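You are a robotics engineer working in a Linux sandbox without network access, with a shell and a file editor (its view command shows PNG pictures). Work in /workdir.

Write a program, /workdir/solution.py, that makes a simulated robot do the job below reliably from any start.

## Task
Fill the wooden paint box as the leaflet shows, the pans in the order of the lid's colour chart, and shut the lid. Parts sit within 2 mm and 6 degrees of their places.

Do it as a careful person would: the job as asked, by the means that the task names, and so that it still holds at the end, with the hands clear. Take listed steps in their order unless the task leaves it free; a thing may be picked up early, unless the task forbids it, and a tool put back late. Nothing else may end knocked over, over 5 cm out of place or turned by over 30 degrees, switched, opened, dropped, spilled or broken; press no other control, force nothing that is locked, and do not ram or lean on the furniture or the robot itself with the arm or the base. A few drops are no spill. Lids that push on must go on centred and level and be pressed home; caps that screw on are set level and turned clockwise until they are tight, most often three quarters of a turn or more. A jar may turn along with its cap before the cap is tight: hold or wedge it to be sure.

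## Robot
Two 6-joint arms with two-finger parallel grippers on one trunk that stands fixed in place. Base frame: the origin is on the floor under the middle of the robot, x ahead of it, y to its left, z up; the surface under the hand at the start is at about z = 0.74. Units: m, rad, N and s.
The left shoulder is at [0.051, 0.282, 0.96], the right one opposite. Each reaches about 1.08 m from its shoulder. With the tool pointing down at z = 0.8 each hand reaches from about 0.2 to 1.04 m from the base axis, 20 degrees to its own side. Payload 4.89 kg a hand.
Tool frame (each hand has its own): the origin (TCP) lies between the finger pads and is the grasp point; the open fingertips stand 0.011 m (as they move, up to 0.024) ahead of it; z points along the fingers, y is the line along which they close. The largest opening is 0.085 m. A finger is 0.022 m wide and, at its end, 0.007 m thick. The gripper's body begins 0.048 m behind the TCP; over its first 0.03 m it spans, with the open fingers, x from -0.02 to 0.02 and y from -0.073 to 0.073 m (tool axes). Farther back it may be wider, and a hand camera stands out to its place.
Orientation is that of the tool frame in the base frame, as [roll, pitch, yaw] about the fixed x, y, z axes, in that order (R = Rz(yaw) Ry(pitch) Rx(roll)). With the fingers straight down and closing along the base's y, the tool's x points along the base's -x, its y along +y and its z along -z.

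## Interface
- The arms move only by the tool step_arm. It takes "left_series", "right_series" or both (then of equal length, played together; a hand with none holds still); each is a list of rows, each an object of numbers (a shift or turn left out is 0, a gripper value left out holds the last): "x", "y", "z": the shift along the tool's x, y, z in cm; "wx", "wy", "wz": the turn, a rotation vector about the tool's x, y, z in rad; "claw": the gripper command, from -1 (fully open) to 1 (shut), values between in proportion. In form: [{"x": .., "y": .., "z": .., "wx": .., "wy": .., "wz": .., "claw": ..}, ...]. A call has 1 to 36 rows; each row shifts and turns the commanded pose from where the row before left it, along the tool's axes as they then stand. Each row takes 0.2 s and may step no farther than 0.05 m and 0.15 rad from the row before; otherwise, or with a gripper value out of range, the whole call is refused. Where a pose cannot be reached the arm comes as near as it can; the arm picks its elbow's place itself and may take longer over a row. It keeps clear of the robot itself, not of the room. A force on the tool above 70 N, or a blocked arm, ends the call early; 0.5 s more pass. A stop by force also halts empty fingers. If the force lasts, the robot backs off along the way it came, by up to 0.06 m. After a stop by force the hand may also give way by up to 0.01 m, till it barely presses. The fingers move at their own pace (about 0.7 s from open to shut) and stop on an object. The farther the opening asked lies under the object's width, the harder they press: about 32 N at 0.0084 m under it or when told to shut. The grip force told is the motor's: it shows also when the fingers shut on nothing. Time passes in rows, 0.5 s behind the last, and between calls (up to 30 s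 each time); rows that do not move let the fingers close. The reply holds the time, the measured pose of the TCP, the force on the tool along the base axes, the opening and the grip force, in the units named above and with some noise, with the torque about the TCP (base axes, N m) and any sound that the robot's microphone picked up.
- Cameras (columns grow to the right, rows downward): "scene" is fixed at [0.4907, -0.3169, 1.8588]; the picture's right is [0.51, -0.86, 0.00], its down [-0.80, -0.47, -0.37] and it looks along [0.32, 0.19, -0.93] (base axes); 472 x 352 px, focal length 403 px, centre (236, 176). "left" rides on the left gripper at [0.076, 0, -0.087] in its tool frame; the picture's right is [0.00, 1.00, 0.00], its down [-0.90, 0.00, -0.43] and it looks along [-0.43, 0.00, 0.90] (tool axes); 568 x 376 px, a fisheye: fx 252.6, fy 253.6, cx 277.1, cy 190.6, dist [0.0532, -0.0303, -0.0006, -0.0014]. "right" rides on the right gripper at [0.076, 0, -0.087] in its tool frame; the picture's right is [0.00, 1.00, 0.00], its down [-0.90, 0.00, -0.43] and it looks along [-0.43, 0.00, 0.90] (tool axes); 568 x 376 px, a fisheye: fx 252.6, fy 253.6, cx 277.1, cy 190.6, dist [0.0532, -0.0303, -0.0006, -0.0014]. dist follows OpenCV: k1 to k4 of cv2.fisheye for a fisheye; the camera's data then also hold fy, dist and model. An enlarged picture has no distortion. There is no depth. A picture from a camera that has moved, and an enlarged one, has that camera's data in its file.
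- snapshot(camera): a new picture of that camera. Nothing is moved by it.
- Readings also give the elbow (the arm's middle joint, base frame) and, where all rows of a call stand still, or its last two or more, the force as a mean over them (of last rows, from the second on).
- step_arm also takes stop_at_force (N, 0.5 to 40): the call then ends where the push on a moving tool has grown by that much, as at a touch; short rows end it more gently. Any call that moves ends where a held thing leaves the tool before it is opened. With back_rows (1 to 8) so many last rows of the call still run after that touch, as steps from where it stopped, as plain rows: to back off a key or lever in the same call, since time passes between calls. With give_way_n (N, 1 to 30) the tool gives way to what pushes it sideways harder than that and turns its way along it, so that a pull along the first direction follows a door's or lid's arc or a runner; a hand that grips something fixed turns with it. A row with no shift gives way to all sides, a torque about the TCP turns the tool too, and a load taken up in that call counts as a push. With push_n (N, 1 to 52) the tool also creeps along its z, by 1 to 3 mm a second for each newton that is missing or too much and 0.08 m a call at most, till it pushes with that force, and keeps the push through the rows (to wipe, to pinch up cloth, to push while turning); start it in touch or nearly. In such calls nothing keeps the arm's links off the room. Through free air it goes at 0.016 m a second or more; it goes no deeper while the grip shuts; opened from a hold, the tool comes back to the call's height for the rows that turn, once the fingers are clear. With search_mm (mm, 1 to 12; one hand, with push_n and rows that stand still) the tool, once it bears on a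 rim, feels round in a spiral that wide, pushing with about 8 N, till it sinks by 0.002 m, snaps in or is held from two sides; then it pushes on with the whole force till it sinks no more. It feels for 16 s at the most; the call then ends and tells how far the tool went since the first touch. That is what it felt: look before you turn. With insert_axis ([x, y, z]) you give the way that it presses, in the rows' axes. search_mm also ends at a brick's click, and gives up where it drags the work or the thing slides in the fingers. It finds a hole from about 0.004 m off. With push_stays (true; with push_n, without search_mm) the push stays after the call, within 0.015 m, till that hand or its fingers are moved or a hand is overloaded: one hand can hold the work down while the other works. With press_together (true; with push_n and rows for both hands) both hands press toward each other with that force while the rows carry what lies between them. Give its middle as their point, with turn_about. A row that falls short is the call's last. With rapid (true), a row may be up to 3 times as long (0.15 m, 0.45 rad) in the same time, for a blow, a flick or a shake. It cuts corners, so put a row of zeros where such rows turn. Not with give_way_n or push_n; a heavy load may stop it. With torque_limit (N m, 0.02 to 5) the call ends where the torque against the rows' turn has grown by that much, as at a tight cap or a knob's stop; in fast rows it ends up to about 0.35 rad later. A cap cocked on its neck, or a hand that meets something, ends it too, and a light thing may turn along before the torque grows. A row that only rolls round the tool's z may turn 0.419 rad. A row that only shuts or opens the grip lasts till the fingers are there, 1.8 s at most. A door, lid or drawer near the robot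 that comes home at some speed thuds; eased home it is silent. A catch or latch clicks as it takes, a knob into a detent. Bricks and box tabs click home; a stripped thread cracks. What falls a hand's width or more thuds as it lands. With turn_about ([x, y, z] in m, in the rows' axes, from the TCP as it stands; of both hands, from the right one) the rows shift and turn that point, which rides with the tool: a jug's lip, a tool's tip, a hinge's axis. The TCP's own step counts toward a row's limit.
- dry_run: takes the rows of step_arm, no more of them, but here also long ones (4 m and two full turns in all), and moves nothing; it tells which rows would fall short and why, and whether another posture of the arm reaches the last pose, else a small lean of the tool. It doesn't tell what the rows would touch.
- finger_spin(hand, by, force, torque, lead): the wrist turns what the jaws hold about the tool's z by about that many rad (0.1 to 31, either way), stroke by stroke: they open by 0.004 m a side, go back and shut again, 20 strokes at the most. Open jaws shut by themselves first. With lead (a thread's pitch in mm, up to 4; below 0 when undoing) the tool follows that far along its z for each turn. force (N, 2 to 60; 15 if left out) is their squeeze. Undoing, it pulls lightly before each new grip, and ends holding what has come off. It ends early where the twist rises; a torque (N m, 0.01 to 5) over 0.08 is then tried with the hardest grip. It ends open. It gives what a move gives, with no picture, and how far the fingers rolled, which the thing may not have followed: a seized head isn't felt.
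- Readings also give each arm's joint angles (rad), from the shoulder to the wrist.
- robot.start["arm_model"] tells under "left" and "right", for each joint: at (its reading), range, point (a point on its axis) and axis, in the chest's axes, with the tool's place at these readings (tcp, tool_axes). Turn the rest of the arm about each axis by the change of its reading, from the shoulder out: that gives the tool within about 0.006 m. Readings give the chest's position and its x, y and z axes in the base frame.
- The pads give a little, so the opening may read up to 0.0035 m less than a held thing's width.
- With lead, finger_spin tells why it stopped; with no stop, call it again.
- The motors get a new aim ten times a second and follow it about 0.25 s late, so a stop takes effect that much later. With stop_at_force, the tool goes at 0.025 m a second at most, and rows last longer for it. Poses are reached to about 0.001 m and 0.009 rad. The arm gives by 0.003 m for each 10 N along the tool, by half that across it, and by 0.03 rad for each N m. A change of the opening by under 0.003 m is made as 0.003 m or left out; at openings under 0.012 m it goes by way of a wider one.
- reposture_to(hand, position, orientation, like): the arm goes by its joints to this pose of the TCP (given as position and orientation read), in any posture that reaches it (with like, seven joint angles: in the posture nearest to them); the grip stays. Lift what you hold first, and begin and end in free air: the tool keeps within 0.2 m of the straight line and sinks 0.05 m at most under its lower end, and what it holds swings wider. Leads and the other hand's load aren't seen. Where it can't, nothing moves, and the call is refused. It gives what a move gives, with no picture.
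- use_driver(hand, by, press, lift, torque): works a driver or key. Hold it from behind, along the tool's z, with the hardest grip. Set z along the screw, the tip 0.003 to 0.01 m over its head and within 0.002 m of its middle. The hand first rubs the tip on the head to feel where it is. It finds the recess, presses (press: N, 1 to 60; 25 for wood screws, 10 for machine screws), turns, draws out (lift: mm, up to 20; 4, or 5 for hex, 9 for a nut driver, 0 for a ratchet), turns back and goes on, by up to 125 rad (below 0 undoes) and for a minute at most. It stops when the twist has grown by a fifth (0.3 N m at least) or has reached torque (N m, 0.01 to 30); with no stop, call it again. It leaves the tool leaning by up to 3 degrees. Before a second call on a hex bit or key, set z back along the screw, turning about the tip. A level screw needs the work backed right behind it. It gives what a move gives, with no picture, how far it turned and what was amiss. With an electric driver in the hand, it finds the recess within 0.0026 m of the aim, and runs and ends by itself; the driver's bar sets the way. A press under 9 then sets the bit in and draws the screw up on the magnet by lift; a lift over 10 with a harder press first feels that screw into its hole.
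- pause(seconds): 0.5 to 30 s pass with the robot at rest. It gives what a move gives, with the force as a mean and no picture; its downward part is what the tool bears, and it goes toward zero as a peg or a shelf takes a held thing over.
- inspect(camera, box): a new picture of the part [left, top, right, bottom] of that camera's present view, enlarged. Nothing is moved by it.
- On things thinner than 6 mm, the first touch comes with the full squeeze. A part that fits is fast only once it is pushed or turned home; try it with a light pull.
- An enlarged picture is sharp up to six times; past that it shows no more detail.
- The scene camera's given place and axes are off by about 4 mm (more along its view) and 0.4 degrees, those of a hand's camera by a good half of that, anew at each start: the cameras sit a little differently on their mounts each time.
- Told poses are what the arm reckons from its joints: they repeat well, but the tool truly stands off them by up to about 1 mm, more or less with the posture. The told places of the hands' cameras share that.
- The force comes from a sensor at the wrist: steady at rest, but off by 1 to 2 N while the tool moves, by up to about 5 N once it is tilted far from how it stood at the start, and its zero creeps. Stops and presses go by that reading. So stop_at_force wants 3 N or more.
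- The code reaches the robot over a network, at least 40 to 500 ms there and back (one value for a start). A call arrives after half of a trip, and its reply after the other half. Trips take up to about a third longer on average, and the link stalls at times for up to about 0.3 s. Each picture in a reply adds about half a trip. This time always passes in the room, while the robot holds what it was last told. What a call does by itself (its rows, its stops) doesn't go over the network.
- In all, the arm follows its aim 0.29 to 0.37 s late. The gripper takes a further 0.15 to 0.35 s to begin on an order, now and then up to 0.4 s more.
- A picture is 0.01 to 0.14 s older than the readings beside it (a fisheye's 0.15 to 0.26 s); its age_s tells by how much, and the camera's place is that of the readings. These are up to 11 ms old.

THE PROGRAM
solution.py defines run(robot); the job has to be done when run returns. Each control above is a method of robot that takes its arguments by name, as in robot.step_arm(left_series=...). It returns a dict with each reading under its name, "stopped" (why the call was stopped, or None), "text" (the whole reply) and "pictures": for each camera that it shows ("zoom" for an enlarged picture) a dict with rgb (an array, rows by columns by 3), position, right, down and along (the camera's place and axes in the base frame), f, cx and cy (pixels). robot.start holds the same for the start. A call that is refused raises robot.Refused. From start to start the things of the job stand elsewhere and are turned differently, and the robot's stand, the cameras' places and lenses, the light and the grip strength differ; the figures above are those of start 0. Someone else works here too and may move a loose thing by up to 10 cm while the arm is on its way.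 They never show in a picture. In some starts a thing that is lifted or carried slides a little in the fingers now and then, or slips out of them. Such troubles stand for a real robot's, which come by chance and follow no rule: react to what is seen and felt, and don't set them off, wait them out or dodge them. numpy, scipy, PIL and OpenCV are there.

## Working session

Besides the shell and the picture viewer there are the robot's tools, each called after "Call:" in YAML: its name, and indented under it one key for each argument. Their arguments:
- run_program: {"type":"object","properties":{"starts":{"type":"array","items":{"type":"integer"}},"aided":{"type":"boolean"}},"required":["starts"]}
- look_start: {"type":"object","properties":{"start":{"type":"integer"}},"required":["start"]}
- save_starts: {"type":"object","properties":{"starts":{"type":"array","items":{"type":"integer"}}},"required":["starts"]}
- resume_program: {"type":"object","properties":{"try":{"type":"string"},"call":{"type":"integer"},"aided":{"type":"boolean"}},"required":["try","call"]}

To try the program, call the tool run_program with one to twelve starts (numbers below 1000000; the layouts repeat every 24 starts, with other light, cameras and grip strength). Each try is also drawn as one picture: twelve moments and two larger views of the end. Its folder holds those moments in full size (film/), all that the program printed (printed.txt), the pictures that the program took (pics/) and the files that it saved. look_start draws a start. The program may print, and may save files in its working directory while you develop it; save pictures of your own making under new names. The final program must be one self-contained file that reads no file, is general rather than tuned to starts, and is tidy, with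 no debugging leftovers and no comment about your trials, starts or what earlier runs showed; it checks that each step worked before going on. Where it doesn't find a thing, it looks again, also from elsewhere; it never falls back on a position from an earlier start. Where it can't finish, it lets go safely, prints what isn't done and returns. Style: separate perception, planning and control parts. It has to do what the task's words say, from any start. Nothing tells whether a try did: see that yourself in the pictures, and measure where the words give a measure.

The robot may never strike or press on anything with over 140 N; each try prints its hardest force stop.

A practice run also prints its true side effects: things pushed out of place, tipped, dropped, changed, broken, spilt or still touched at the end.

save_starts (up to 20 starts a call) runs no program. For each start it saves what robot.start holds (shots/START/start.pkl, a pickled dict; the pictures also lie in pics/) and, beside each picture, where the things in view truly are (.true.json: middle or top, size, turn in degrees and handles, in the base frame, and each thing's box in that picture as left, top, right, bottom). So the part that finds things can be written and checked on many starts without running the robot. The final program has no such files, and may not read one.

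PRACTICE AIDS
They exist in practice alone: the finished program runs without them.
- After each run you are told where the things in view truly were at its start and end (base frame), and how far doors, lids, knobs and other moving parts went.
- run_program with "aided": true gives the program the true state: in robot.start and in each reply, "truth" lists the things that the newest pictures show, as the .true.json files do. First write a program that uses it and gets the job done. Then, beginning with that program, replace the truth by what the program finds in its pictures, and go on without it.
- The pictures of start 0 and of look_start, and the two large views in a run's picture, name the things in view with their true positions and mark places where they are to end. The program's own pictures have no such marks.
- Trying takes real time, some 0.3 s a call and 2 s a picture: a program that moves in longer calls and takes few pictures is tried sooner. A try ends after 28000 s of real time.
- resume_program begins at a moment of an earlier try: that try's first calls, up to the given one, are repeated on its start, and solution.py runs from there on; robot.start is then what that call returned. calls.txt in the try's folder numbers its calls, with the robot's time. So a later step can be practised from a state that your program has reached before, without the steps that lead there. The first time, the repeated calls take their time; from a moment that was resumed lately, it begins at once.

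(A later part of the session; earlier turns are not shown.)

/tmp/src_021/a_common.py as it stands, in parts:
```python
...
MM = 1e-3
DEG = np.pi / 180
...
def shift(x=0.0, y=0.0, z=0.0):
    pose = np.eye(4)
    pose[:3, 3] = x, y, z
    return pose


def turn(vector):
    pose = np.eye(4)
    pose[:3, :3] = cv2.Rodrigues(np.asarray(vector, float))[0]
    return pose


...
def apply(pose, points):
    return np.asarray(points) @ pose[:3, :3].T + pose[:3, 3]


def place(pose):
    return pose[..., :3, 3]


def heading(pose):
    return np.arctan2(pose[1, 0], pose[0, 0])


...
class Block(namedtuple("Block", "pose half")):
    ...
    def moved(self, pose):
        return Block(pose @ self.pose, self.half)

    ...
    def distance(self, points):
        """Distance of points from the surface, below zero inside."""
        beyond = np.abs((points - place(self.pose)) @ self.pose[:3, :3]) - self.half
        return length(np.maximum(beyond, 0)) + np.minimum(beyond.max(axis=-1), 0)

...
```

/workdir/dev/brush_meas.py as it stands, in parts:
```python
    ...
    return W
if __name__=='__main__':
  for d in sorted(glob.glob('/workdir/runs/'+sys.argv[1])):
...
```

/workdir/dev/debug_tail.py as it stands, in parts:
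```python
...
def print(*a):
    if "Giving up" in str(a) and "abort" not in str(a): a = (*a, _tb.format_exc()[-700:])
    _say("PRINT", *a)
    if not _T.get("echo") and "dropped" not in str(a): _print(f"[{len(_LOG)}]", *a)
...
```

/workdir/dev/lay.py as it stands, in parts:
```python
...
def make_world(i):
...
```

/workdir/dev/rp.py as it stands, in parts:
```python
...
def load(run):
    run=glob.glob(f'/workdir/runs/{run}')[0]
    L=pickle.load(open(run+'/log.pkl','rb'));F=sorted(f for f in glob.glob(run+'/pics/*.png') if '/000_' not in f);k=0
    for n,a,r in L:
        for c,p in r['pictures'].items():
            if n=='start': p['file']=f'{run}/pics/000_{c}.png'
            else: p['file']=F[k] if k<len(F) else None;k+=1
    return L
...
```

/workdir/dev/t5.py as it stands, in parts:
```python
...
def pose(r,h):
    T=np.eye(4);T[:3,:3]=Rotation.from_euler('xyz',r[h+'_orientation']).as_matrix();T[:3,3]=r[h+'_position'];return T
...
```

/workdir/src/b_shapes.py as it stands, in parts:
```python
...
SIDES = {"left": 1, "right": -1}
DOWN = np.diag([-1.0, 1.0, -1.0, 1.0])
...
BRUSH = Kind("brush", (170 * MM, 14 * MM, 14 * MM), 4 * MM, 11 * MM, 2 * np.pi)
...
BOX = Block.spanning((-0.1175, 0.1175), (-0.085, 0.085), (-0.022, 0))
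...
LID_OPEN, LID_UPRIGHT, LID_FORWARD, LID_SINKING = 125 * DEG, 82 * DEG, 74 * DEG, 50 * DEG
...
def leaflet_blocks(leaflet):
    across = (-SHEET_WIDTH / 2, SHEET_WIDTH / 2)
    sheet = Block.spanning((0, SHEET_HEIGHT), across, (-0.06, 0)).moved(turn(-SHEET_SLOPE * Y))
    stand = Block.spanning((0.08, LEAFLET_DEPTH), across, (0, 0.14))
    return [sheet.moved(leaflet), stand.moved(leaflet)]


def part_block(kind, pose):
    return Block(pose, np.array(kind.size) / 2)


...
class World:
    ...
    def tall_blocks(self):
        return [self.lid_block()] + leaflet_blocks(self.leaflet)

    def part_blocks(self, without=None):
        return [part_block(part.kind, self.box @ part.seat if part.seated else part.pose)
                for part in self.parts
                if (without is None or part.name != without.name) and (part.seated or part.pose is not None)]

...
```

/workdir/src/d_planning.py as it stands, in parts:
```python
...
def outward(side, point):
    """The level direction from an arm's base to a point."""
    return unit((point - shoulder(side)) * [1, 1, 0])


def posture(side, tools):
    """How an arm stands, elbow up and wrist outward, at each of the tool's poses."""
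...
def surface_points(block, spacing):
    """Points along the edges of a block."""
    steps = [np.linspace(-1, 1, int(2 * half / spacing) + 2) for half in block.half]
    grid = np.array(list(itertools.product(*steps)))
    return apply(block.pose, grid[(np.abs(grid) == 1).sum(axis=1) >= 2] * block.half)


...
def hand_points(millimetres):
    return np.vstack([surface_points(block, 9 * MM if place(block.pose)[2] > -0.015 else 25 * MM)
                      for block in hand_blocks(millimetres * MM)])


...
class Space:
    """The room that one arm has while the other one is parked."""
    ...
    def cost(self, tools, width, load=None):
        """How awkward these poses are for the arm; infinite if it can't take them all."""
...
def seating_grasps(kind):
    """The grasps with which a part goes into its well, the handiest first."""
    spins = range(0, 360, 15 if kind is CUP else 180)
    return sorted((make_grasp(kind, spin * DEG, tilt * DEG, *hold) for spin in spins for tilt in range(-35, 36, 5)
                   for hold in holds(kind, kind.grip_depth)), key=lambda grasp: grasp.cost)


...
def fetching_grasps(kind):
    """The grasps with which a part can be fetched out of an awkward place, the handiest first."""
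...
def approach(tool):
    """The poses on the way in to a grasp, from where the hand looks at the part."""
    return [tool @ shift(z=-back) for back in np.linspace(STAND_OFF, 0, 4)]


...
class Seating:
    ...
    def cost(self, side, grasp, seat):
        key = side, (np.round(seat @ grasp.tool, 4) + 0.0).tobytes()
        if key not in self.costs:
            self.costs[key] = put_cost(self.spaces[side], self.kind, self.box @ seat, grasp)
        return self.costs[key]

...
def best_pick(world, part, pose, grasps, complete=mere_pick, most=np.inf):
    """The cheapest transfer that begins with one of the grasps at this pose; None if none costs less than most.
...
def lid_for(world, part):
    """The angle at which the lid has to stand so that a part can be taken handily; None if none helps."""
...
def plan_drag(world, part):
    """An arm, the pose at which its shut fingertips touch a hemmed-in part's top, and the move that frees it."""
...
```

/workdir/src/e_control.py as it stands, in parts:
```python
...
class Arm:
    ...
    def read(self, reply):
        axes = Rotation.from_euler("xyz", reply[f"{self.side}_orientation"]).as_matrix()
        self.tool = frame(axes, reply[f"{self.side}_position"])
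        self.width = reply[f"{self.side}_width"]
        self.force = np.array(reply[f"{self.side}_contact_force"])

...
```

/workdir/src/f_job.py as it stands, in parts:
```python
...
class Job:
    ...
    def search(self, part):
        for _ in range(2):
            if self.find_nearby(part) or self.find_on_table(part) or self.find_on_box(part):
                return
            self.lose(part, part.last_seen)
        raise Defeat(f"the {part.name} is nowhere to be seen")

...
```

```bash
cd /workdir && cat dev/lay.py; grep -l "lay import\|import lay" dev/*.py; python - <<'E'
import glob,re,math
# distances from the base of all parts at starts
import json
mx=[]
for f in glob.glob('/workdir/shots/*/pics/*.true.json'):
    d=json.load(open(f))
    T=d if isinstance(d,list) else d.get('things',d)
    for t in T:
        if isinstance(t,dict) and 'middle' in t and ('pan' in t['name'] or 'wax' in t['name'] or 'cup' in t['name'] or 'brush' in t['name']):
            x,y=t['middle'][:2];mx.append((round(min(math.hypot(x-.051,y-.282),math.hypot(x-.051,y+.282)),3),round(math.hypot(x,y),3),round(x,3),round(y,3)))
print(sorted(set(mx))[-12:]); print(sorted(set(mx),key=lambda m:m[1])[-8:])
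E
```

```text
import json
LEAF={0:(1.0,-.42,0)}
def layout(i):
    T={}
    for c in ['scene','left','right']:
        for t in json.load(open(f'/workdir/shots/{i}/pics/000_{c}.true.json'))['things']: T[t['name']]=t
    return T
def make_world(i):
    import pickle,os
    T=layout(i);b=T['wooden paint box'];box=shift(*b['centre'][:2],BOX_TOP)@turn(b['yaw']*DEG*Z)
    f=f'/workdir/dev/room{i}.pkl'
    if not os.path.exists(f):
        S=pickle.load(open(f'/workdir/shots/{i}/start.pkl','rb'))
        V=[View(p,camera_pose(p),white_balance(p)) for p in S['pictures'].values()]
        pickle.dump((table_borders(V[:1]),find_leaflet(V)),open(f,'wb'))
    bo,lf=pickle.load(open(f,'rb'))
    W=World(0.47,place(lf)[0]+.23,place(lf)[1]-.21-.1,lf,box)
    names=[(n+' pan',PAN,w) for n,w in zip(PAINTS,PAN_WELLS)]+[(k.name,k,w) for k,w in OTHER_WELLS.items()]
    for n,k,w in names:
        t=[t for m,t in T.items() if m.endswith(n)];p=None
        if t:
            t=t[0];yaw=t['yaw'] if k is not BRUSH else -88
            p=shift(*t['centre'][:2],TABLE+k.size[2]/2)@turn(yaw*DEG*Z)
        W.parts.append(Part(n,k,shift(*w,k.size[2]/2-k.well_depth),None,p))
    return W
[]
[]
```

```bash
cd /workdir && export OMP_NUM_THREADS=1 OPENBLAS_NUM_THREADS=1 && cat > /tmp/b.py <<'E'
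exec(open('/workdir/dev/rp.py').read());exec(open('/workdir/dev/lay.py').read())
mx=[]
for i in range(24):
    W=make_world(i)
    for p in W.parts:
        if p.pose is not None:
            x,y=place(p.pose)[:2];mx.append(tuple(float(round(v,3)) for v in (min(np.hypot(x-.051,y-.282),np.hypot(x-.051,y+.282)),np.hypot(x,y),min(np.hypot(x-.06,y-.42),np.hypot(x-.06,y+.42)),x,y,i)))
for k in range(3): print(*sorted(mx,key=lambda m:m[k])[-6:],sep='\n');print()
import re
# real moves seen in traces: first distinct sighting vs later
for d in sorted(glob.glob('/workdir/runs/0[12]*/trace.txt')):
    last={};lost=None
    for l in open(d):
        m=re.search(r"again: the (.*) isn't where",l)
        if m and m[1]!='box': lost=m[1]
        if 'slipped' in l: last={}
        if ' distinct ' in l:
            for n,x,y,z,a in re.findall(r'([a-z]+ pan|wax block|water cup|brush) (\S+?),(\S+?),(\S+?)@(\S+)',l):
                if n==lost and n in last:
                    print(d[14:-10],n,last[n],(x,y,a),'d=%.0f'%np.hypot(float(x)-float(last[n][0]),float(y)-float(last[n][1])),'r=%.0f'%np.hypot(float(x),float(y)));lost=None
                last[n]=(x,y,a)
E
python /tmp/b.py
```

```text
(0.955, 1.028, 0.965, 1.004, 0.222, 18.0)
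(0.963, 0.978, 1.0, 0.978, 0.023, 3.0)
(0.972, 1.045, 0.981, 1.021, 0.225, 3.0)
(0.974, 0.986, 1.013, 0.986, -0.009, 15.0)
(0.98, 1.012, 1.01, 1.009, -0.075, 1.0)
(1.014, 1.035, 1.047, 1.034, 0.035, 11.0)

(0.887, 1.022, 0.865, 0.925, -0.434, 19.0)
(0.955, 1.028, 0.965, 1.004, 0.222, 18.0)
(1.014, 1.035, 1.047, 1.034, 0.035, 11.0)
(0.95, 1.042, 0.95, 1.001, -0.289, 19.0)
(0.972, 1.045, 0.981, 1.021, 0.225, 3.0)
(0.879, 1.051, 0.834, 0.88, -0.574, 15.0)

(0.942, 0.961, 0.979, 0.96, -0.035, 11.0)
(0.972, 1.045, 0.981, 1.021, 0.225, 3.0)
(0.963, 0.978, 1.0, 0.978, 0.023, 3.0)
(0.98, 1.012, 1.01, 1.009, -0.075, 1.0)
(0.974, 0.986, 1.013, 0.986, -0.009, 15.0)
(1.014, 1.035, 1.047, 1.034, 0.035, 11.0)

010_start5 yellow pan ('840.4', '199.5', '47.1') ('904.8', '200.8', '50.8') d=64 r=927
010_start5 brush ('919.5', '-137.1', '-91.0') ('924.0', '-137.8', '-92.2') d=5 r=934
010_start5 brush ('924.0', '-137.8', '-92.2') ('924.3', '-137.4', '-91.8') d=0 r=934
010_start5 brush ('923.9', '-139.3', '-91.2') ('924.2', '-137.6', '-92.2') d=2 r=934
012_start14 brush ('795.2', '-364.1', '-103.4') ('748.3', '-445.0', '-106.4') d=94 r=871
012_start3 wax block ('708.1', '360.8', '73.2') ('716.5', '455.6', '69.1') d=95 r=849
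012_start4 black pan ('815.7', '174.0', '35.4') ('750.6', '155.2', '33.3') d=68 r=766
013_start16 yellow pan ('745.5', '-40.6', '91.4') ('813.3', '21.8', '93.3') d=92 r=814
013_start5 green pan ('769.8', '159.7', '141.5') ('765.5', '162.6', '134.3') d=5 r=783
013_start5 green pan ('765.5', '162.6', '134.3') ('765.8', '162.4', '135.0') d=0 r=783
013_start5 green pan ('765.8', '162.4', '135.0') ('762.8', '163.2', '130.0') d=3 r=780
013_start5 green pan ('762.8', '163.2', '130.0') ('763.1', '163.3', '130.2') d=0 r=780
014_start16 black pan ('744.1', '337.1', '116.9') ('739.8', '435.2', '47.3') d=98 r=858
014_start17 yellow pan ('685.9', '242.6', '133.5') ('664.1', '303.8', '137.8') d=65 r=730
014_start20 wax block ('925.0', '129.4', '19.8') ('926.3', '130.6', '19.6') d=2 r=935
014_start8 wax block ('712.2', '-119.0', '44.0') ('713.0', '-119.3', '39.8') d=1 r=723
014_start8 wax block ('662.5', '-120.7', '39.6') ('823.7', '-99.6', '22.1') d=163 r=830
016_start20 orange pan ('825.8', '-301.1', '84.9') ('804.8', '-357.4', '87.7') d=60 r=881
017_start20 green pan ('653.9', '152.3', '65.0') ('626.9', '97.8', '70.0') d=61 r=634
017_start20 brush ('680.3', '-7.1', '-87.8') ('680.2', '-6.9', '-87.7') d=0 r=680
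017_start20 brush ('746.1', '-38.2', '-89.2') ('704.2', '-28.4', '-39.4') d=43 r=705
018_start13 blue pan ('548.4', '-0.6', '-129.7') ('546.6', '75.8', '50.0') d=76 r=552
018_start23 teal pan ('715.3', '-128.2', '81.7') ('721.3', '-53.8', '75.1') d=75 r=723
018_start39 red pan ('911.1', '-84.1', '125.6') ('922.3', '-17.0', '129.5') d=68 r=922
018_start39 black pan ('796.2', '118.3', '129.4') ('537.9', '-212.9', '138.8') d=420 r=579
018_start39 wax block ('553.2', '183.6', '141.6') ('553.3', '182.6', '141.8') d=1 r=583
018_start44 purple pan ('930.1', '-265.6', '174.3') ('927.3', '-356.8', '-0.7') d=91 r=994
019_start121 purple pan ('896.0', '-427.6', '102.7') ('889.2', '-503.0', '100.2') d=76 r=1022
019_start123 red pan ('658.1', '230.0', '36.2') ('732.3', '226.2', '31.8') d=74 r=766
019_start133 yellow pan ('950.0', '43.0', '156.4') ('959.2', '-53.5', '155.9') d=97 r=961
019_start141 red pan ('865.9', '174.9', '88.7') ('858.9', '121.7', '95.0') d=54 r=867
019_start142 green pan ('533.1', '-132.4', '104.1') ('490.6', '-197.7', '111.6') d=78 r=529
019_start143 yellow pan ('813.5', '311.4', '91.3') ('719.5', '314.0', '89.4') d=94 r=785
020_start122 yellow pan ('715.2', '220.5', '152.1') ('735.2', '147.0', '155.5') d=76 r=750
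020_start126 brush ('821.9', '-301.7', '-84.4') ('821.4', '-301.3', '-84.5') d=1 r=875
020_start131 purple pan ('752.7', '-369.7', '7.6') ('805.4', '-447.2', '18.5') d=94 r=921
020_start136 red pan ('488.8', '237.0', '159.2') ('532.8', '201.7', '157.8') d=56 r=570
020_start137 teal pan ('767.9', '-359.4', '12.3') ('719.5', '-294.2', '9.4') d=81 r=777
020_start139 yellow pan ('908.4', '5.8', '139.6') ('860.7', '-46.6', '136.8') d=71 r=862
020_start139 brush ('923.7', '-435.3', '-63.8') ('925.2', '-434.1', '-64.0') d=2 r=1022
020_start139 brush ('925.2', '-434.1', '-64.0') ('924.4', '-433.8', '-64.0') d=1 r=1021
020_start140 blue pan ('649.9', '16.1', '173.4') ('577.8', '1.7', '176.2') d=74 r=578
022_start1019 teal pan ('899.6', '-231.8', '145.4') ('923.1', '-304.6', '142.4') d=76 r=972
023_start124 yellow pan ('953.3', '42.8', '153.6') ('732.7', '-79.2', '154.7') d=252 r=737
023_start135 water cup ('760.3', '-304.9', '0.0') ('795.3', '-231.2', '0.0') d=82 r=828
023_start138 black pan ('920.7', '239.9', '49.0') ('952.0', '178.7', '54.2') d=69 r=969
026_start2016 purple pan ('766.0', '-176.3', '115.5') ('677.7', '-197.5', '112.9') d=91 r=706
026_start2018 yellow pan ('714.1', '219.5', '152.1') ('671.2', '303.0', '148.1') d=94 r=736
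027_start2021 yellow pan ('842.2', '200.0', '47.4') ('919.8', '175.5', '59.8') d=81 r=936
```

```bash
cd /workdir && export OMP_NUM_THREADS=1 OPENBLAS_NUM_THREADS=1 && cat > dev/mc.py <<'E'
exec(open('/workdir/dev/rp.py').read());exec(open('/workdir/dev/lay.py').read())
def samples(i,n):
    rng=np.random.default_rng(i);W=make_world(i)
    for p in W.parts:
        if p.pose is None: continue
        old=p.pose;k=0
        for _ in range(200):
            a,d=rng.uniform(0,2*np.pi),rng.uniform(.05,.1)
            new=shift(d*np.cos(a),d*np.sin(a))@old@turn(rng.uniform(-12,12)*DEG*Z)
            pts=surface_points(part_block(p.kind,new),5*MM)
            if min(b.distance(pts).min() for b in W.part_blocks(p)+W.tall_blocks()+[BOX.moved(W.box)])<10*MM or pts[:,0].min()<.47: continue
            p.pose=new;yield W,p;p.pose=old;k+=1
            if k==n:break
if __name__=='__main__':
  for i in range(int(sys.argv[1]),24,2):
    for W,p in samples(i,6):
        x,y=place(p.pose)[:2]
        if best_pick(W,p,p.pose,seating_grasps(p.kind)[:12],most=3): r='easy'
        else:
            l=lid_for(W,p);r='lid%d'%round(l/DEG) if l is not None else 'drag' if plan_drag(W,p) else 'NONE'
        print(i,p.name.replace(' ','_'),'%.4f %.4f %.1f'%(x,y,heading(p.pose)/DEG),'r=%.3f reach=%.3f'%(np.hypot(x,y),np.hypot(x-.06,abs(y)-.42)),r,flush=True)
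E
(timeout 570 python dev/mc.py 0 > /tmp/mc0.txt & timeout 570 python dev/mc.py 1 > /tmp/mc1.txt; wait); cat /tmp/mc?.txt | awk '{print $NF}' | sort | uniq -c; grep -h "NONE\|drag" /tmp/mc?.txt; tail -qn1 /tmp/mc?.txt
```

```text
      9 NONE
     12 drag
   1487 easy
    289 lid125
     47 lid82
4 yellow_pan 1.0248 0.0175 -15.6 r=1.025 reach=1.045 NONE
4 yellow_pan 1.0320 0.0147 -35.8 r=1.032 reach=1.053 NONE
14 brush 0.8502 -0.3536 -84.9 r=0.921 reach=0.793 drag
20 brush 0.9672 -0.2291 -84.4 r=0.994 reach=0.927 drag
20 brush 0.9684 -0.2485 -81.5 r=1.000 reach=0.924 drag
1 red_pan 1.0694 -0.1468 -83.7 r=1.079 reach=1.046 NONE
1 red_pan 1.0650 -0.0880 -83.4 r=1.069 reach=1.058 NONE
1 red_pan 1.0651 -0.1187 -80.9 r=1.072 reach=1.049 NONE
3 brown_pan 1.0683 0.0300 -171.6 r=1.069 reach=1.081 NONE
5 brush 0.8936 -0.0894 -90.3 r=0.898 reach=0.897 drag
5 brush 0.9094 -0.0484 -89.1 r=0.911 reach=0.927 NONE
7 brush 0.9804 -0.3424 -91.1 r=1.038 reach=0.924 drag
7 brush 0.9781 -0.1856 -84.5 r=0.996 reach=0.948 drag
7 brush 0.9910 -0.3421 -90.5 r=1.048 reach=0.934 drag
11 wax_block 1.0871 0.0251 -30.2 r=1.087 reach=1.100 NONE
11 wax_block 1.0916 0.0551 -24.7 r=1.093 reach=1.094 NONE
11 brush 0.9771 -0.3649 -86.0 r=1.043 reach=0.919 drag
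15 brush 0.9123 -0.4464 -86.4 r=1.016 reach=0.853 drag
23 brush 0.9789 -0.1248 -93.3 r=0.987 reach=0.965 drag
23 brush 0.9428 -0.1212 -86.7 r=0.951 reach=0.932 drag
23 brush 0.9916 -0.1888 -82.8 r=1.009 reach=0.960 drag
22 brush 0.7751 -0.3367 -76.7 r=0.845 reach=0.720 easy
23 brush 0.9033 -0.1285 -82.1 r=0.912 reach=0.892 easy
```

```bash
cd /workdir && export OMP_NUM_THREADS=1 OPENBLAS_NUM_THREADS=1 && cat > dev/mc2.py <<'E'
exec(open('/workdir/dev/mc.py').read().split("if __name__")[0])
for i in range(int(sys.argv[1]),24,2):
    for W,p in samples(i,40):
        x,y=place(p.pose)[:2];reach=np.hypot(x-.06,abs(y)-.42)
        if reach<.99 or p.kind is BRUSH: continue
        ok=any(best_pick(replace(W,lid=l),p,p.pose,fetching_grasps(p.kind)) for l in (LID_OPEN,LID_UPRIGHT,LID_FORWARD))
        r='ok' if ok else 'drag' if plan_drag(W,p) else 'NONE'
        print(i,p.name.replace(' ','_'),'%.4f %.4f %.1f'%(x,y,heading(p.pose)/DEG),'r=%.3f reach=%.3f'%(np.hypot(x,y),reach),r,flush=True)
E
(timeout 570 python dev/mc2.py 0 > /tmp/far0.txt & timeout 570 python dev/mc2.py 1 > /tmp/far1.txt; wait); cat /tmp/far?.txt | awk '{print $NF}' | sort | uniq -c; grep -h "NONE\|drag" /tmp/far?.txt | sort -k1,1n -k7; tail -qn1 /tmp/far?.txt; grep -h ok /tmp/far?.txt | sort -k7 | tail -4; grep -l "DRAG" runs/*/trace.txt
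```

```text
     55 NONE
    313 ok
1 red_pan 1.0120 -0.1406 -86.3 r=1.022 reach=0.992 NONE
1 red_pan 1.0307 -0.1559 -84.9 r=1.042 reach=1.006 NONE
1 red_pan 1.0377 -0.1425 -88.4 r=1.047 reach=1.016 NONE
1 red_pan 1.0642 -0.1197 -88.6 r=1.071 reach=1.048 NONE
1 red_pan 1.0817 -0.1366 -73.3 r=1.090 reach=1.060 NONE
1 red_pan 1.0666 -0.0657 -77.0 r=1.069 reach=1.067 NONE
1 red_pan 1.0668 -0.0676 -87.5 r=1.069 reach=1.067 NONE
1 red_pan 1.0597 -0.0420 -71.2 r=1.061 reach=1.069 NONE
1 red_pan 1.0896 -0.1210 -89.7 r=1.096 reach=1.072 NONE
1 red_pan 1.0729 -0.0670 -76.3 r=1.075 reach=1.073 NONE
1 red_pan 1.0657 -0.0419 -88.9 r=1.067 reach=1.074 NONE
1 red_pan 1.0791 -0.0805 -87.8 r=1.082 reach=1.074 NONE
1 red_pan 1.0643 -0.0326 -91.7 r=1.065 reach=1.076 NONE
1 red_pan 1.0653 -0.0354 -84.0 r=1.066 reach=1.076 NONE
1 red_pan 1.0540 -0.0017 -85.5 r=1.054 reach=1.078 NONE
1 red_pan 1.0937 -0.1151 -91.7 r=1.100 reach=1.078 NONE
1 red_pan 1.0942 -0.1058 -71.5 r=1.099 reach=1.081 NONE
3 brown_pan 1.0158 -0.0608 -176.1 r=1.018 reach=1.021 NONE
3 brown_pan 1.0171 -0.0594 -164.9 r=1.019 reach=1.023 NONE
3 brown_pan 1.0577 0.0254 -160.0 r=1.058 reach=1.073 NONE
3 brown_pan 1.0686 0.0325 -173.7 r=1.069 reach=1.080 NONE
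3 brown_pan 1.0618 0.0035 -163.1 r=1.062 reach=1.085 NONE
4 yellow_pan 1.0248 0.0175 -15.6 r=1.025 reach=1.045 NONE
4 yellow_pan 1.0320 0.0147 -35.8 r=1.032 reach=1.053 NONE
4 yellow_pan 1.0294 0.0056 -31.1 r=1.029 reach=1.054 NONE
11 yellow_pan 1.0310 -0.0818 -78.4 r=1.034 reach=1.028 NONE
11 yellow_pan 1.0561 -0.0482 -71.8 r=1.057 reach=1.063 NONE
11 yellow_pan 1.0490 -0.0198 -75.4 r=1.049 reach=1.067 NONE
11 yellow_pan 1.0509 -0.0209 -68.8 r=1.051 reach=1.068 NONE
11 wax_block 1.0557 -0.0133 -24.3 r=1.056 reach=1.076 NONE
11 wax_block 1.0645 -0.0277 -32.2 r=1.065 reach=1.078 NONE
11 wax_block 1.0676 -0.0326 -20.3 r=1.068 reach=1.080 NONE
11 wax_block 1.0690 -0.0355 -11.4 r=1.070 reach=1.080 NONE
11 wax_block 1.0818 0.0578 -27.5 r=1.083 reach=1.084 NONE
11 wax_block 1.0920 0.0779 -17.8 r=1.095 reach=1.087 NONE
11 wax_block 1.0815 -0.0411 -18.1 r=1.082 reach=1.090 NONE
11 wax_block 1.0906 0.0607 -27.1 r=1.092 reach=1.091 NONE
11 wax_block 1.0976 0.0716 -21.8 r=1.100 reach=1.095 NONE
11 wax_block 1.1101 0.0977 -18.5 r=1.114 reach=1.098 NONE
11 wax_block 1.0885 0.0336 -12.7 r=1.089 reach=1.099 NONE
11 wax_block 1.1089 0.0922 -10.5 r=1.113 reach=1.099 NONE
11 wax_block 1.0945 0.0426 -12.1 r=1.095 reach=1.101 NONE
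11 wax_block 1.0944 -0.0035 -17.5 r=1.094 reach=1.115 NONE
11 wax_block 1.1071 -0.0072 -14.8 r=1.107 reach=1.125 NONE
11 wax_block 1.1236 0.0293 -22.7 r=1.124 reach=1.133 NONE
15 green_pan 1.0683 0.0005 126.4 r=1.068 reach=1.092 NONE
19 brown_pan 1.0560 -0.3035 34.0 r=1.099 reach=1.003 NONE
19 brown_pan 1.0555 -0.2553 42.3 r=1.086 reach=1.009 NONE
19 brown_pan 1.0633 -0.3055 33.5 r=1.106 reach=1.010 NONE
19 brown_pan 1.0627 -0.2633 47.0 r=1.095 reach=1.015 NONE
19 brown_pan 1.0696 -0.2942 56.6 r=1.109 reach=1.017 NONE
19 brown_pan 1.0678 -0.2725 51.1 r=1.102 reach=1.019 NONE
19 brown_pan 1.0710 -0.2697 50.7 r=1.104 reach=1.022 NONE
19 brown_pan 1.0812 -0.2937 51.5 r=1.120 reach=1.029 NONE
19 brown_pan 1.0953 -0.2791 35.9 r=1.130 reach=1.045 NONE
22 blue_pan 0.9972 0.0269 41.1 r=0.998 reach=1.016 ok
19 brown_pan 1.0397 -0.2529 40.4 r=1.070 reach=0.994 ok
11 wax_block 1.0811 0.0798 -12.2 r=1.084 reach=1.076 ok
15 green_pan 1.0642 -0.0326 143.6 r=1.065 reach=1.076 ok
15 green_pan 1.0517 -0.0008 142.1 r=1.052 reach=1.077 ok
1 red_pan 1.0569 0.0079 -91.2 r=1.057 reach=1.079 ok
runs/016_start17/trace.txt
runs/016_start18/trace.txt
runs/016_start20/trace.txt
runs/017_start17/trace.txt
runs/017_start20/trace.txt
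runs/023_start121/trace.txt
runs/027_start2021/trace.txt
runs/030_start135/trace.txt
runs/030_start2022/trace.txt
```

```bash
cd /workdir && export OMP_NUM_THREADS=1 OPENBLAS_NUM_THREADS=1 && grep -h -A4 "DRAG" runs/02*/trace.txt runs/030*/trace.txt | cut -c1-190 | head -50; cat > /tmp/c.py <<'E'
exec(open('/workdir/dev/rp.py').read());exec(open('/workdir/dev/lay.py').read())
def touching(point, axes):
    tips = apply(axes, hand_points(0))
    return shift(*point - tips[tips[:, 2] < tips[:, 2].min() + 0.5 * MM].mean(axis=0)) @ axes
def pulls(world,part):
    half=np.array(part.kind.size)/2-[6*MM,6*MM,0];best=None
    for side in SIDES:
        away=outward(side,place(part.pose));loc=-away@part.pose[:3,:3]
        near=apply(part.pose,np.r_[np.clip(loc[:2]*0.02,-half[:2],half[:2]),half[2]])
        S=Space(world,side,part)
        for lean,aside,spin in itertools.product((30,45,55),(-40,-20,0,20,40),range(0,360,90)):
            axes=turn((np.arctan2(away[1],away[0])+aside*DEG)*Z)@turn(-lean*DEG*Y)@turn(spin*DEG*Z)@DOWN
            tool=touching(near,axes)
            c=S.cost([*approach(tool),shift(*-0.03*away)@tool],0)
            if c<np.inf and (best is None or c<best[0]): best=round(float(c),2),side,lean,aside,spin,float(posture(side,tool[None]).bend[0].round(2))
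    return best
L=[l.split() for f in('/tmp/far0.txt','/tmp/far1.txt') for l in open(f) if 'NONE' in l]+[['11','yellow_pan','1.041','-0.048','-66','','3011']]
for l in L:
    W=make_world(int(l[0]));p=[p for p in W.parts if p.name==l[1].replace('_',' ')][0]
    p.pose=shift(float(l[2]),float(l[3]),place(p.pose)[2])@turn(float(l[4])*DEG*Z)
    print(*l[:7],'leaf %.3f'%min(b.distance(place(p.pose)) for b in leaflet_blocks(W.leaflet)),pulls(W,p),pulls(replace(W,lid=LID_UPRIGHT),p))
E
python /tmp/c.py
```

```text
[31 38s] DRAG_OUT red pan PRINT
[31 38s] PRINT Trying again: no hand gets at the red pan.
[31 38s] SEARCH red pan [ 1.008 -0.077  0.748]
[31 38s] find_fallen  None
[33 73s] distinct 
--
[163 349s] DRAG_OUT purple pan PRINT
[163 349s] PRINT Trying again: no hand gets at the purple pan.
[163 349s] SEARCH purple pan [ 0.776 -0.128  0.748]
[165 366s] distinct purple pan 770.4,-145.5,748.0@172.8 q514; water cup 750.5,-218.5,751.0@0.0 q406
[165 366s] search 770.4,-145.5,748.0@172.8
--
[276 629s] DRAG_OUT green pan PRINT
[276 629s] PRINT Trying again: no hand gets at the green pan.
[276 629s] SEARCH green pan [ 0.727 -0.118  0.761]
[278 662s] distinct 
[278 662s] distinct None 694.4,-126.6,748.0@14.4 q1
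--
[318 635s] DRAG_OUT brush PRINT
[323 658s] SEARCH brush [ 0.961 -0.168  0.747]
[325 661s] distinct brush 961.1,-168.6,747.0@-123.7 q520
[325 661s] search 961.1,-168.6,747.0@-123.7
[325 661s] DRAG_OUT brush PRINT
[328 670s] STOP row 15 (right hand): the force on the tool changed by as mu
[330 677s] SEARCH brush [ 0.978 -0.144  0.747]
[332 679s] distinct brush 978.0,-144.8,747.0@-123.7 q521
[332 679s] search 978.0,-144.8,747.0@-123.7
[332 679s] DRAG_OUT brush PRINT
[335 688s] STOP row 13 (right hand): the force on the tool changed by as mu
[337 694s] SEARCH brush [ 0.995 -0.12   0.747]
[339 696s] distinct brush 995.7,-119.6,747.0@-123.6 q520
[339 696s] search 995.7,-119.6,747.0@-123.6
4 yellow_pan 1.0248 0.0175 -15.6 r=1.025 reach=1.045 leaf 0.293 None (1.42, 'left', 55, -20, 270, 0.59)
4 yellow_pan 1.0320 0.0147 -35.8 r=1.032 reach=1.053 leaf 0.289 None None
4 yellow_pan 1.0294 0.0056 -31.1 r=1.029 reach=1.054 leaf 0.281 None None
1 red_pan 1.0942 -0.1058 -71.5 r=1.099 reach=1.081 leaf 0.176 None None
1 red_pan 1.0791 -0.0805 -87.8 r=1.082 reach=1.074 leaf 0.201 None None
1 red_pan 1.0377 -0.1425 -88.4 r=1.047 reach=1.016 leaf 0.139 None None
1 red_pan 1.0597 -0.0420 -71.2 r=1.061 reach=1.069 leaf 0.240 None None
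1 red_pan 1.0643 -0.0326 -91.7 r=1.065 reach=1.076 leaf 0.249 None None
1 red_pan 1.0896 -0.1210 -89.7 r=1.096 reach=1.072 leaf 0.161 None None
1 red_pan 1.0120 -0.1406 -86.3 r=1.022 reach=0.992 leaf 0.141 None None
1 red_pan 1.0540 -0.0017 -85.5 r=1.054 reach=1.078 leaf 0.280 (2.1, 'left', 45, 0, 0, 0.31) (2.1, 'left', 45, 0, 0, 0.31)
1 red_pan 1.0817 -0.1366 -73.3 r=1.090 reach=1.060 leaf 0.145 None None
1 red_pan 1.0653 -0.0354 -84.0 r=1.066 reach=1.076 leaf 0.247 None None
1 red_pan 1.0642 -0.1197 -88.6 r=1.071 reach=1.048 leaf 0.162 None None
1 red_pan 1.0729 -0.0670 -76.3 r=1.075 reach=1.073 leaf 0.215 None None
1 red_pan 1.0668 -0.0676 -87.5 r=1.069 reach=1.067 leaf 0.214 None None
1 red_pan 1.0937 -0.1151 -91.7 r=1.100 reach=1.078 leaf 0.167 None None
1 red_pan 1.0307 -0.1559 -84.9 r=1.042 reach=1.006 leaf 0.126 None None
1 red_pan 1.0666 -0.0657 -77.0 r=1.069 reach=1.067 leaf 0.216 None None
1 red_pan 1.0657 -0.0419 -88.9 r=1.067 reach=1.074 leaf 0.240 None None
3 brown_pan 1.0158 -0.0608 -176.1 r=1.018 reach=1.021 leaf 0.032 (1.64, 'right', 45, -40, 270, 0.45) (1.64, 'right', 45, -40, 270, 0.45)
3 brown_pan 1.0618 0.0035 -163.1 r=1.062 reach=1.085 leaf 0.085 None None
3 brown_pan 1.0171 -0.0594 -164.9 r=1.019 reach=1.023 leaf 0.033 (1.66, 'right', 55, -40, 270, 0.42) (1.66, 'right', 55, -40, 270, 0.42)
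3 brown_pan 1.0577 0.0254 -160.0 r=1.058 reach=1.073 leaf 0.107 None None
3 brown_pan 1.0686 0.0325 -173.7 r=1.069 reach=1.080 leaf 0.114 None None
11 yellow_pan 1.0509 -0.0209 -68.8 r=1.051 reach=1.068 leaf 0.259 (4.28, 'left', 55, -20, 180, 0.24) (3.24, 'left', 55, 0, 90, 0.33)
11 yellow_pan 1.0490 -0.0198 -75.4 r=1.049 reach=1.067 leaf 0.260 (3.47, 'left', 55, -20, 180, 0.29) (2.76, 'left', 55, 0, 90, 0.36)
11 yellow_pan 1.0561 -0.0482 -71.8 r=1.057 reach=1.063 leaf 0.231 None None
11 yellow_pan 1.0310 -0.0818 -78.4 r=1.034 reach=1.028 leaf 0.201 None None
11 wax_block 1.0815 -0.0411 -18.1 r=1.082 reach=1.090 leaf 0.238 None None
11 wax_block 1.0676 -0.0326 -20.3 r=1.068 reach=1.080 leaf 0.246 None None
11 wax_block 1.1089 0.0922 -10.5 r=1.113 reach=1.099 leaf 0.372 None None
11 wax_block 1.0690 -0.0355 -11.4 r=1.070 reach=1.080 leaf 0.243 None None
11 wax_block 1.0920 0.0779 -17.8 r=1.095 reach=1.087 leaf 0.357 None None
11 wax_block 1.0945 0.0426 -12.1 r=1.095 reach=1.101 leaf 0.322 None None
11 wax_block 1.1101 0.0977 -18.5 r=1.114 reach=1.098 leaf 0.378 None None
11 wax_block 1.0645 -0.0277 -32.2 r=1.065 reach=1.078 leaf 0.251 None None
11 wax_block 1.0557 -0.0133 -24.3 r=1.056 reach=1.076 leaf 0.266 (4.81, 'left', 55, -20, 180, 0.22) (4.81, 'left', 55, -20, 180, 0.22)
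11 wax_block 1.0906 0.0607 -27.1 r=1.092 reach=1.091 leaf 0.340 None None
11 wax_block 1.0976 0.0716 -21.8 r=1.100 reach=1.095 leaf 0.351 None None
11 wax_block 1.0944 -0.0035 -17.5 r=1.094 reach=1.115 leaf 0.276 None None
11 wax_block 1.0885 0.0336 -12.7 r=1.089 reach=1.099 leaf 0.313 None None
11 wax_block 1.1071 -0.0072 -14.8 r=1.107 reach=1.125 leaf 0.273 None None
11 wax_block 1.1236 0.0293 -22.7 r=1.124 reach=1.133 leaf 0.311 None None
11 wax_block 1.0818 0.0578 -27.5 r=1.083 reach=1.084 leaf 0.337 (3.3, 'left', 45, 0, 0, 0.24) (3.3, 'left', 45, 0, 0, 0.24)
15 green_pan 1.0683 0.0005 126.4 r=1.068 reach=1.092 leaf 0.311 None None
19 brown_pan 1.0710 -0.2697 50.7 r=1.104 reach=1.022 leaf 0.078 None None
19 brown_pan 1.0696 -0.2942 56.6 r=1.109 reach=1.017 leaf 0.053 None (0.43, 'right', 45, 20, 270, 0.8)
19 brown_pan 1.0627 -0.2633 47.0 r=1.095 reach=1.015 leaf 0.084 (2.37, 'right', 30, 40, 270, 0.37) (1.26, 'right', 45, 40, 270, 0.64)
19 brown_pan 1.0555 -0.2553 42.3 r=1.086 reach=1.009 leaf 0.092 (1.62, 'right', 30, 40, 270, 0.43) (0.78, 'right', 45, 40, 270, 0.67)
19 brown_pan 1.0812 -0.2937 51.5 r=1.120 reach=1.029 leaf 0.054 None (0.69, 'right', 45, 20, 270, 0.72)
19 brown_pan 1.0678 -0.2725 51.1 r=1.102 reach=1.019 leaf 0.075 None (1.55, 'right', 55, 20, 180, 0.85)
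19 brown_pan 1.0560 -0.3035 34.0 r=1.099 reach=1.003 leaf 0.043 None (0.58, 'right', 45, 20, 270, 0.86)
19 brown_pan 1.0953 -0.2791 35.9 r=1.130 reach=1.045 leaf 0.069 None None
19 brown_pan 1.0633 -0.3055 33.5 r=1.106 reach=1.010 leaf 0.042 None (0.72, 'right', 30, 20, 270, 0.6)
11 yellow_pan 1.041 -0.048 -66  3011 leaf 0.233 None (3.9, 'left', 55, 0, 90, 0.28)
```

```bash
cd /workdir && grep -c "DRAG_OUT brush" runs/*/trace.txt | grep -v ":0"; f=$(grep -l "DRAG_OUT brush" runs/030*/trace.txt | head -1); awk '{n=substr($1,2)+0; if(n>=300)print}' $f | cut -c1-170 | head -60; sed -n '/def plan_drag/,/return None/p' src/d_planning.py >/dev/null
```

```text
runs/016_start17/trace.txt:11
runs/016_start18/trace.txt:11
runs/016_start20/trace.txt:10
runs/017_start17/trace.txt:2
runs/017_start20/trace.txt:2
runs/030_start2022/trace.txt:3
[300 599s] fit_box sup 0.86 0.86 (-0.5 0.9 -0.2 | -0.0 0.1 -0.2) 735.6,-63.0,761.8@154.4
[300 599s] fit_held sup 0.74 0.60 max 0.74 (0.0 -0.0 0.1 | 0.0 -0.3 -0.0)
[302 605s] RELEASE off (-0.6 -0.1 -0.6 | -0.2 0.2 0.5) w 43.7 F [-2.4 -5.4  2.8]
[305 609s] fit_box sup 0.86 0.86 (0.7 -0.2 -0.4 | -0.0 0.0 -0.0) 735.6,-63.1,761.6@154.4
[305 609s] fit_seated water cup True sup 0.94 (-0.4 -0.3 0.0 | 0.0 0.0 -0.0)
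[307 617s] find_box 740.4,-58.8,762.0@154.6
[309 617s] distinct brush 821.6,-299.9,747.0@-84.5 q363
[309 617s] PICK brush right tilt 10 w14 o26 
[314 626s] find_box 740.4,-58.8,762.0@154.6
[315 630s] STOP row 14 (right hand): the held thing left the tool; the comm
[315 630s] PRINT Trying again: a part slipped out of the fingers.
[316 631s] SEARCH brush [ 0.939 -0.194  0.83 ]
[318 635s] distinct brush 944.3,-192.6,747.0@-123.4 q521
[318 635s] search 944.3,-192.6,747.0@-123.4
[318 635s] DRAG_OUT brush PRINT
[323 658s] SEARCH brush [ 0.961 -0.168  0.747]
[325 661s] distinct brush 961.1,-168.6,747.0@-123.7 q520
[325 661s] search 961.1,-168.6,747.0@-123.7
[325 661s] DRAG_OUT brush PRINT
[328 670s] STOP row 15 (right hand): the force on the tool changed by as mu
[330 677s] SEARCH brush [ 0.978 -0.144  0.747]
[332 679s] distinct brush 978.0,-144.8,747.0@-123.7 q521
[332 679s] search 978.0,-144.8,747.0@-123.7
[332 679s] DRAG_OUT brush PRINT
[335 688s] STOP row 13 (right hand): the force on the tool changed by as mu
[337 694s] SEARCH brush [ 0.995 -0.12   0.747]
[339 696s] distinct brush 995.7,-119.6,747.0@-123.6 q520
[339 696s] search 995.7,-119.6,747.0@-123.6
[341 705s] find_box 740.4,-58.8,762.0@154.6
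[343 705s] distinct brush 996.7,-119.7,747.0@-123.7 q333
[343 705s] PICK brush right tilt 20 w14 o26 
[348 714s] find_box 740.4,-58.8,762.0@154.6
[351 718s] fit_box sup 0.85 0.85 (0.2 -1.0 -0.3 | 0.0 0.1 0.1) 735.9,-62.1,761.7@154.4
[351 718s] fit_held sup 0.87 0.87 max 0.88 (0.5 -0.0 0.8 | -0.0 0.3 -0.1)
[353 723s] RELEASE off (-1.1 -0.0 -1.6 | 0.3 0.6 -0.0) w 14.1 F [-1.2 -1.   0.4]
[357 726s] fit_box sup 0.89 0.89 (-0.6 0.4 -0.6 | -0.0 0.1 -0.0) 736.0,-62.3,761.4@154.4
[357 726s] fit_seated brush True sup 0.88 (0.3 -0.0 0.0 | -0.0 0.0 -0.3)
[359 730s] find_box 735.0,-62.6,762.0@154.4
[359 730s] fit_box sup 0.87 0.87 (0.9 0.6 -0.4 | 0.1 0.0 0.1) 735.0,-62.5,761.6@154.4
[359 730s] fit_seated yellow pan True sup 1.00 (-0.5 0.1 -0.0 | -0.0 -0.0 0.3)
[359 730s] fit_seated orange pan True sup 1.00 (0.0 0.4 -0.0 | -0.0 -0.0 -0.1)
[359 730s] fit_seated red pan True sup 1.00 (-0.4 0.3 -0.0 | -0.0 -0.0 0.2)
[359 730s] fit_seated pink pan True sup 1.00 (0.0 -0.1 -0.0 | -0.0 -0.0 0.0)
[359 730s] fit_seated purple pan True sup 1.00 (0.3 0.1 -0.0 | -0.0 0.0 -0.5)
[359 730s] fit_seated blue pan True sup 1.00 (-0.1 -0.4 -0.0 | 0.0 -0.0 0.2)
[359 730s] fit_seated teal pan True sup 1.00 (0.0 -0.3 -0.0 | -0.0 -0.0 -0.1)
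[359 730s] fit_seated green pan True sup 1.00 (0.1 -0.4 -0.0 | 0.0 -0.0 0.1)
[359 730s] fit_seated brown pan True sup 1.00 (-0.1 -0.4 -0.0 | -0.0 -0.0 0.1)
[359 730s] fit_seated black pan True sup 1.00 (0.2 0.1 -0.0 | 0.0 0.0 -0.1)
[359 730s] fit_seated wax block True sup 1.00 (-0.3 -0.1 -0.0 | 0.0 0.0 0.0)
[359 730s] fit_seated water cup True sup 0.96 (0.6 -0.5 0.0 | 0.0 0.0 -0.0)
[359 730s] fit_seated brush True sup 0.93 (0.1 0.3 -0.0 | 0.0 -0.0 -0.4)
[359 730s] LEAD_LID 125 -> 0
[362 742s] find_box False
[363 742s] find_box 733.5,-63.3,762.0@154.5
[367 759s] heard: click
[369 762s] lid_angle -0.6652878468307187 sup 0.94 0.94 max 0.94
[373 775s] PRINT The box is filled and shut.
```

```bash
cd /workdir && cat dev/debug_tail.py | cut -c1-200; sed -n 28,75p runs/033_start3011/calls.txt | tr '\n' ';'
```

```text
# ======== debug harness (development builds only) ========
import pickle as _pickle, time as _time, traceback as _tb
_LOG, _T = [], {"t": 0.0, "truth": {}}
_LINES = []
def _say(*a):
    _LINES.append(f"[{len(_LOG)} {_T['t']:.0f}s] " + " ".join(str(x) for x in a))
    if _T.get("echo"): _print(_LINES[-1])
_print = print
def print(*a):
    if "Giving up" in str(a) and "abort" not in str(a): a = (*a, _tb.format_exc()[-700:])
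    _say("PRINT", *a)
    if not _T.get("echo") and "dropped" not in str(a): _print(f"[{len(_LOG)}]", *a)
def _six(p):
    return "(%s | %s)" % (" ".join(f"{v:.1f}" for v in place(p) / MM), " ".join(f"{v:.1f}" for v in turn_vector(p) / DEG))
class _Recorder:
    def __init__(self, robot):
        self._r, self.start, self.Refused = robot, robot.start, robot.Refused
        self._keep("start", {}, robot.start)
    def _keep(self, name, args, reply):
        r = dict(reply)
        r["pictures"] = {c: {k: v for k, v in p.items() if k != "rgb"} for c, p in (reply.get("pictures") or {}).items()}
        _LOG.append((name, args, r))
        _T["t"] = reply.get("t", _T["t"])
        for t in reply.get("truth") or []:
            _T["truth"][t["name"]] = t
        if reply.get("stopped"): _say("STOP", reply["stopped"][11:70])
        for l in (reply.get("text") or "").split("\n"):
            if l.startswith("heard"): _say(l)
    def __getattr__(self, name):
        def call(**args):
            reply = getattr(self._r, name)(**args)
            self._keep(name, args, reply)
            if _T["t"] > 2500 or _T.get("search") and len(_LOG) > _T["search"] + 40: raise RuntimeError("debug abort")
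            return reply
        return call
_FITS = []
_fit = fit
def fit(*a, **k):
    r = _fit(*a, **k); _FITS.append((a, r)); del _FITS[:-60]; return r
def _trace(owner, name, show):
    old = owner[name] if isinstance(owner, dict) else getattr(owner, name)
    def new(*a, **k):
        del _FITS[:]
        r = old(*a, **k)
        _say(name, show(r, *a))
        if _T.get("hook"): _T["hook"](name, a, r)
        return r
    owner.__setitem__(name, new) if isinstance(owner, dict) else setattr(owner, name, new)
def _before(owner, name, show):
    old = getattr(owner, name)
    def new(*a, **k):
        _say(name.upper(), show(*a))
        return old(*a, **k)
    setattr(owner, name, new)
def _sup(): return "sup " + " ".join(f"{r.support:.2f}" for _, r in _FITS[:2]) + (f" max {max(r.support for _, r in _FITS):.2f}" if len(_FITS) > 2 else "")
def _xy(p): return f"{place(p)[0]/MM:.1f},{place(p)[1]/MM:.1f},{place(p)[2]/MM:.1f}@{heading(p)/DEG:.1f}"
_G = globals()
_trace(_G, "calibrated_mount", lambda r, v, w: _sup() + (" None" if r is None else _six(inverse(inverse(v.tool) @ v.pose) @ r)))
_trace(_G, "find_box", lambda r, *a: r is not None and _xy(r))
_trace(_G, "read_chart", lambda r, *a: "usual" if r == PAN_NAMES else r)
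_trace(_G, "fit_box", lambda r, v, w, *a: _sup() + (" None" if r is None else " " + _six(inverse(w.box) @ r) + " " + _xy(r)))
_trace(_G, "fit_held", lambda r, v, k, g: _sup() + (" None" if r is None else " " + _six(inverse(g) @ r)))
def _true(p):
    T = _T["truth"]; t = [t for n, t in T.items() if n.endswith(p.name)]; b = T.get("wooden paint box")
    if not t or not b: return ""
    return " true " + str(np.round((apply(inverse(shift(*b["centre"][:2], BOX_TOP) @ turn(heading(_T["box"]) * Z)), t[0]["centre"]) - place(p.seat)) / MM, 1))
_trace(_G, "fit_seated", lambda r, v, w, b, p: _T.update(box=b) or f"{p.name} {r is not None} " + _sup() + " " + _six(inverse(b @ p.seat) @ _FITS[0][1].pose) + _true(p))
_trace(_G, "lid_angle", lambda r, *a: f"{r and r/DEG} " + _sup())
_trace(_G, "distinct", lambda r, *a: "; ".join(f"{s.name} {_xy(s.pose)} q{s.quality:.0f}" for s in r))
_before(Job, "pick", lambda j, p, t: f"{p.name} {t.side} tilt {np.arccos(-t.grasp.tool[2,2])/DEG:.0f} w{t.grasp.width/MM:.0f} o{t.grasp.opening/MM:.0f} {'right' if t.grasp.righting else 'fetch' if t.s
_before(Job, "release", lambda j, p: p is not None and f"off {_six(inverse(p @ j.held[1].tool) @ j.rig.arm.tool)} w {j.rig.arm.width/MM:.1f} F {j.rig.arm.force}")
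_before(Job, "lead_lid", lambda j, g: f"{j.world.lid/DEG:.0f} -> {g/DEG:.0f}")
_before(Job, "search", lambda j, p: _T.update(search=len(_LOG)) or f"{p.name} {p.last_seen.round(3)}")
_trace(Job, "search", lambda r, j, p: _T.update(search=0) or _xy(p.pose))
_trace(_G, "find_fallen", lambda r, *a: (_sup() if _FITS else "") + (" None" if r is None else f" {np.array(r.kind.size)/MM} q{r.quality:.2f} {_xy(r.pose)} tilt {np.arccos(min(r.pose[2,2],1))/DEG:.0f}
_trace(Arm, "wiggle_down", lambda r, a: " / ".join(l for l in _LOG[-1][2]["text"].split("\n") if not l.startswith(("left_", "right_", "chest", "t:", "left j", "right j"))))
_run = run
def run(robot):
    t = _time.process_time()
    try:
        _run(_Recorder(robot))
    except Exception:
        print(_tb.format_exc()[-25 if 'debug abort' in _tb.format_exc() else -700:])
    finally:
        if not _T.get("echo"):
            _pickle.dump(_LOG, open("log.pkl", "wb"))
            open("trace.txt", "w").write("\n".join(_LINES) + "\n")
        _print(f"cpu {_time.process_time() - t:.0f}s sim {_T['t']:.0f}s calls {len(_LOG)}")
_before(Job, "drag_out", lambda j, p: f"{p.name} PRINT")
_before(Job, "search_box", lambda j: "PRINT")
28 31.6 s snapshot;29 34.4 s step_arm;30 44.6 s inspect;31 74.4 s step_arm;32 74.5 s snapshot;33 77.7 s step_arm;34 77.7 s snapshot;35 93.0 s step_arm;36 95.4 s step_arm;37 95.5 s snapshot;38 104.4 s step_arm;39 111.5 s step_arm;40 111.5 s snapshot;41 126.2 s step_arm;42 126.3 s inspect;43 128.4 s step_arm;44 135.9 s step_arm;45 138.2 s step_arm;46 140.7 s pause;47 140.8 s snapshot;48 149.4 s step_arm;49 151.1 s step_arm;50 151.1 s inspect;51 151.6 s inspect;52 153.4 s step_arm;53 155.5 s step_arm;54 156.8 s step_arm;55 158.9 s step_arm;56 158.9 s inspect;57 165.6 s step_arm;58 168.4 s step_arm;59 169.5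 s step_arm;60 171.2 s step_arm;61 188.5 s step_arm;62 188.6 s inspect;63 190.9 s step_arm;64 194.2 s step_arm;65 196.5 s step_arm;66 199.1 s pause;67 199.1 s snapshot;68 207.9 s step_arm;69 209.7 s step_arm;70 209.8 s inspect;71 210.6 s inspect;72 212.5 s step_arm;73 214.6 s step_arm;74 215.9 s step_arm;75 218.2 s step_arm;
```

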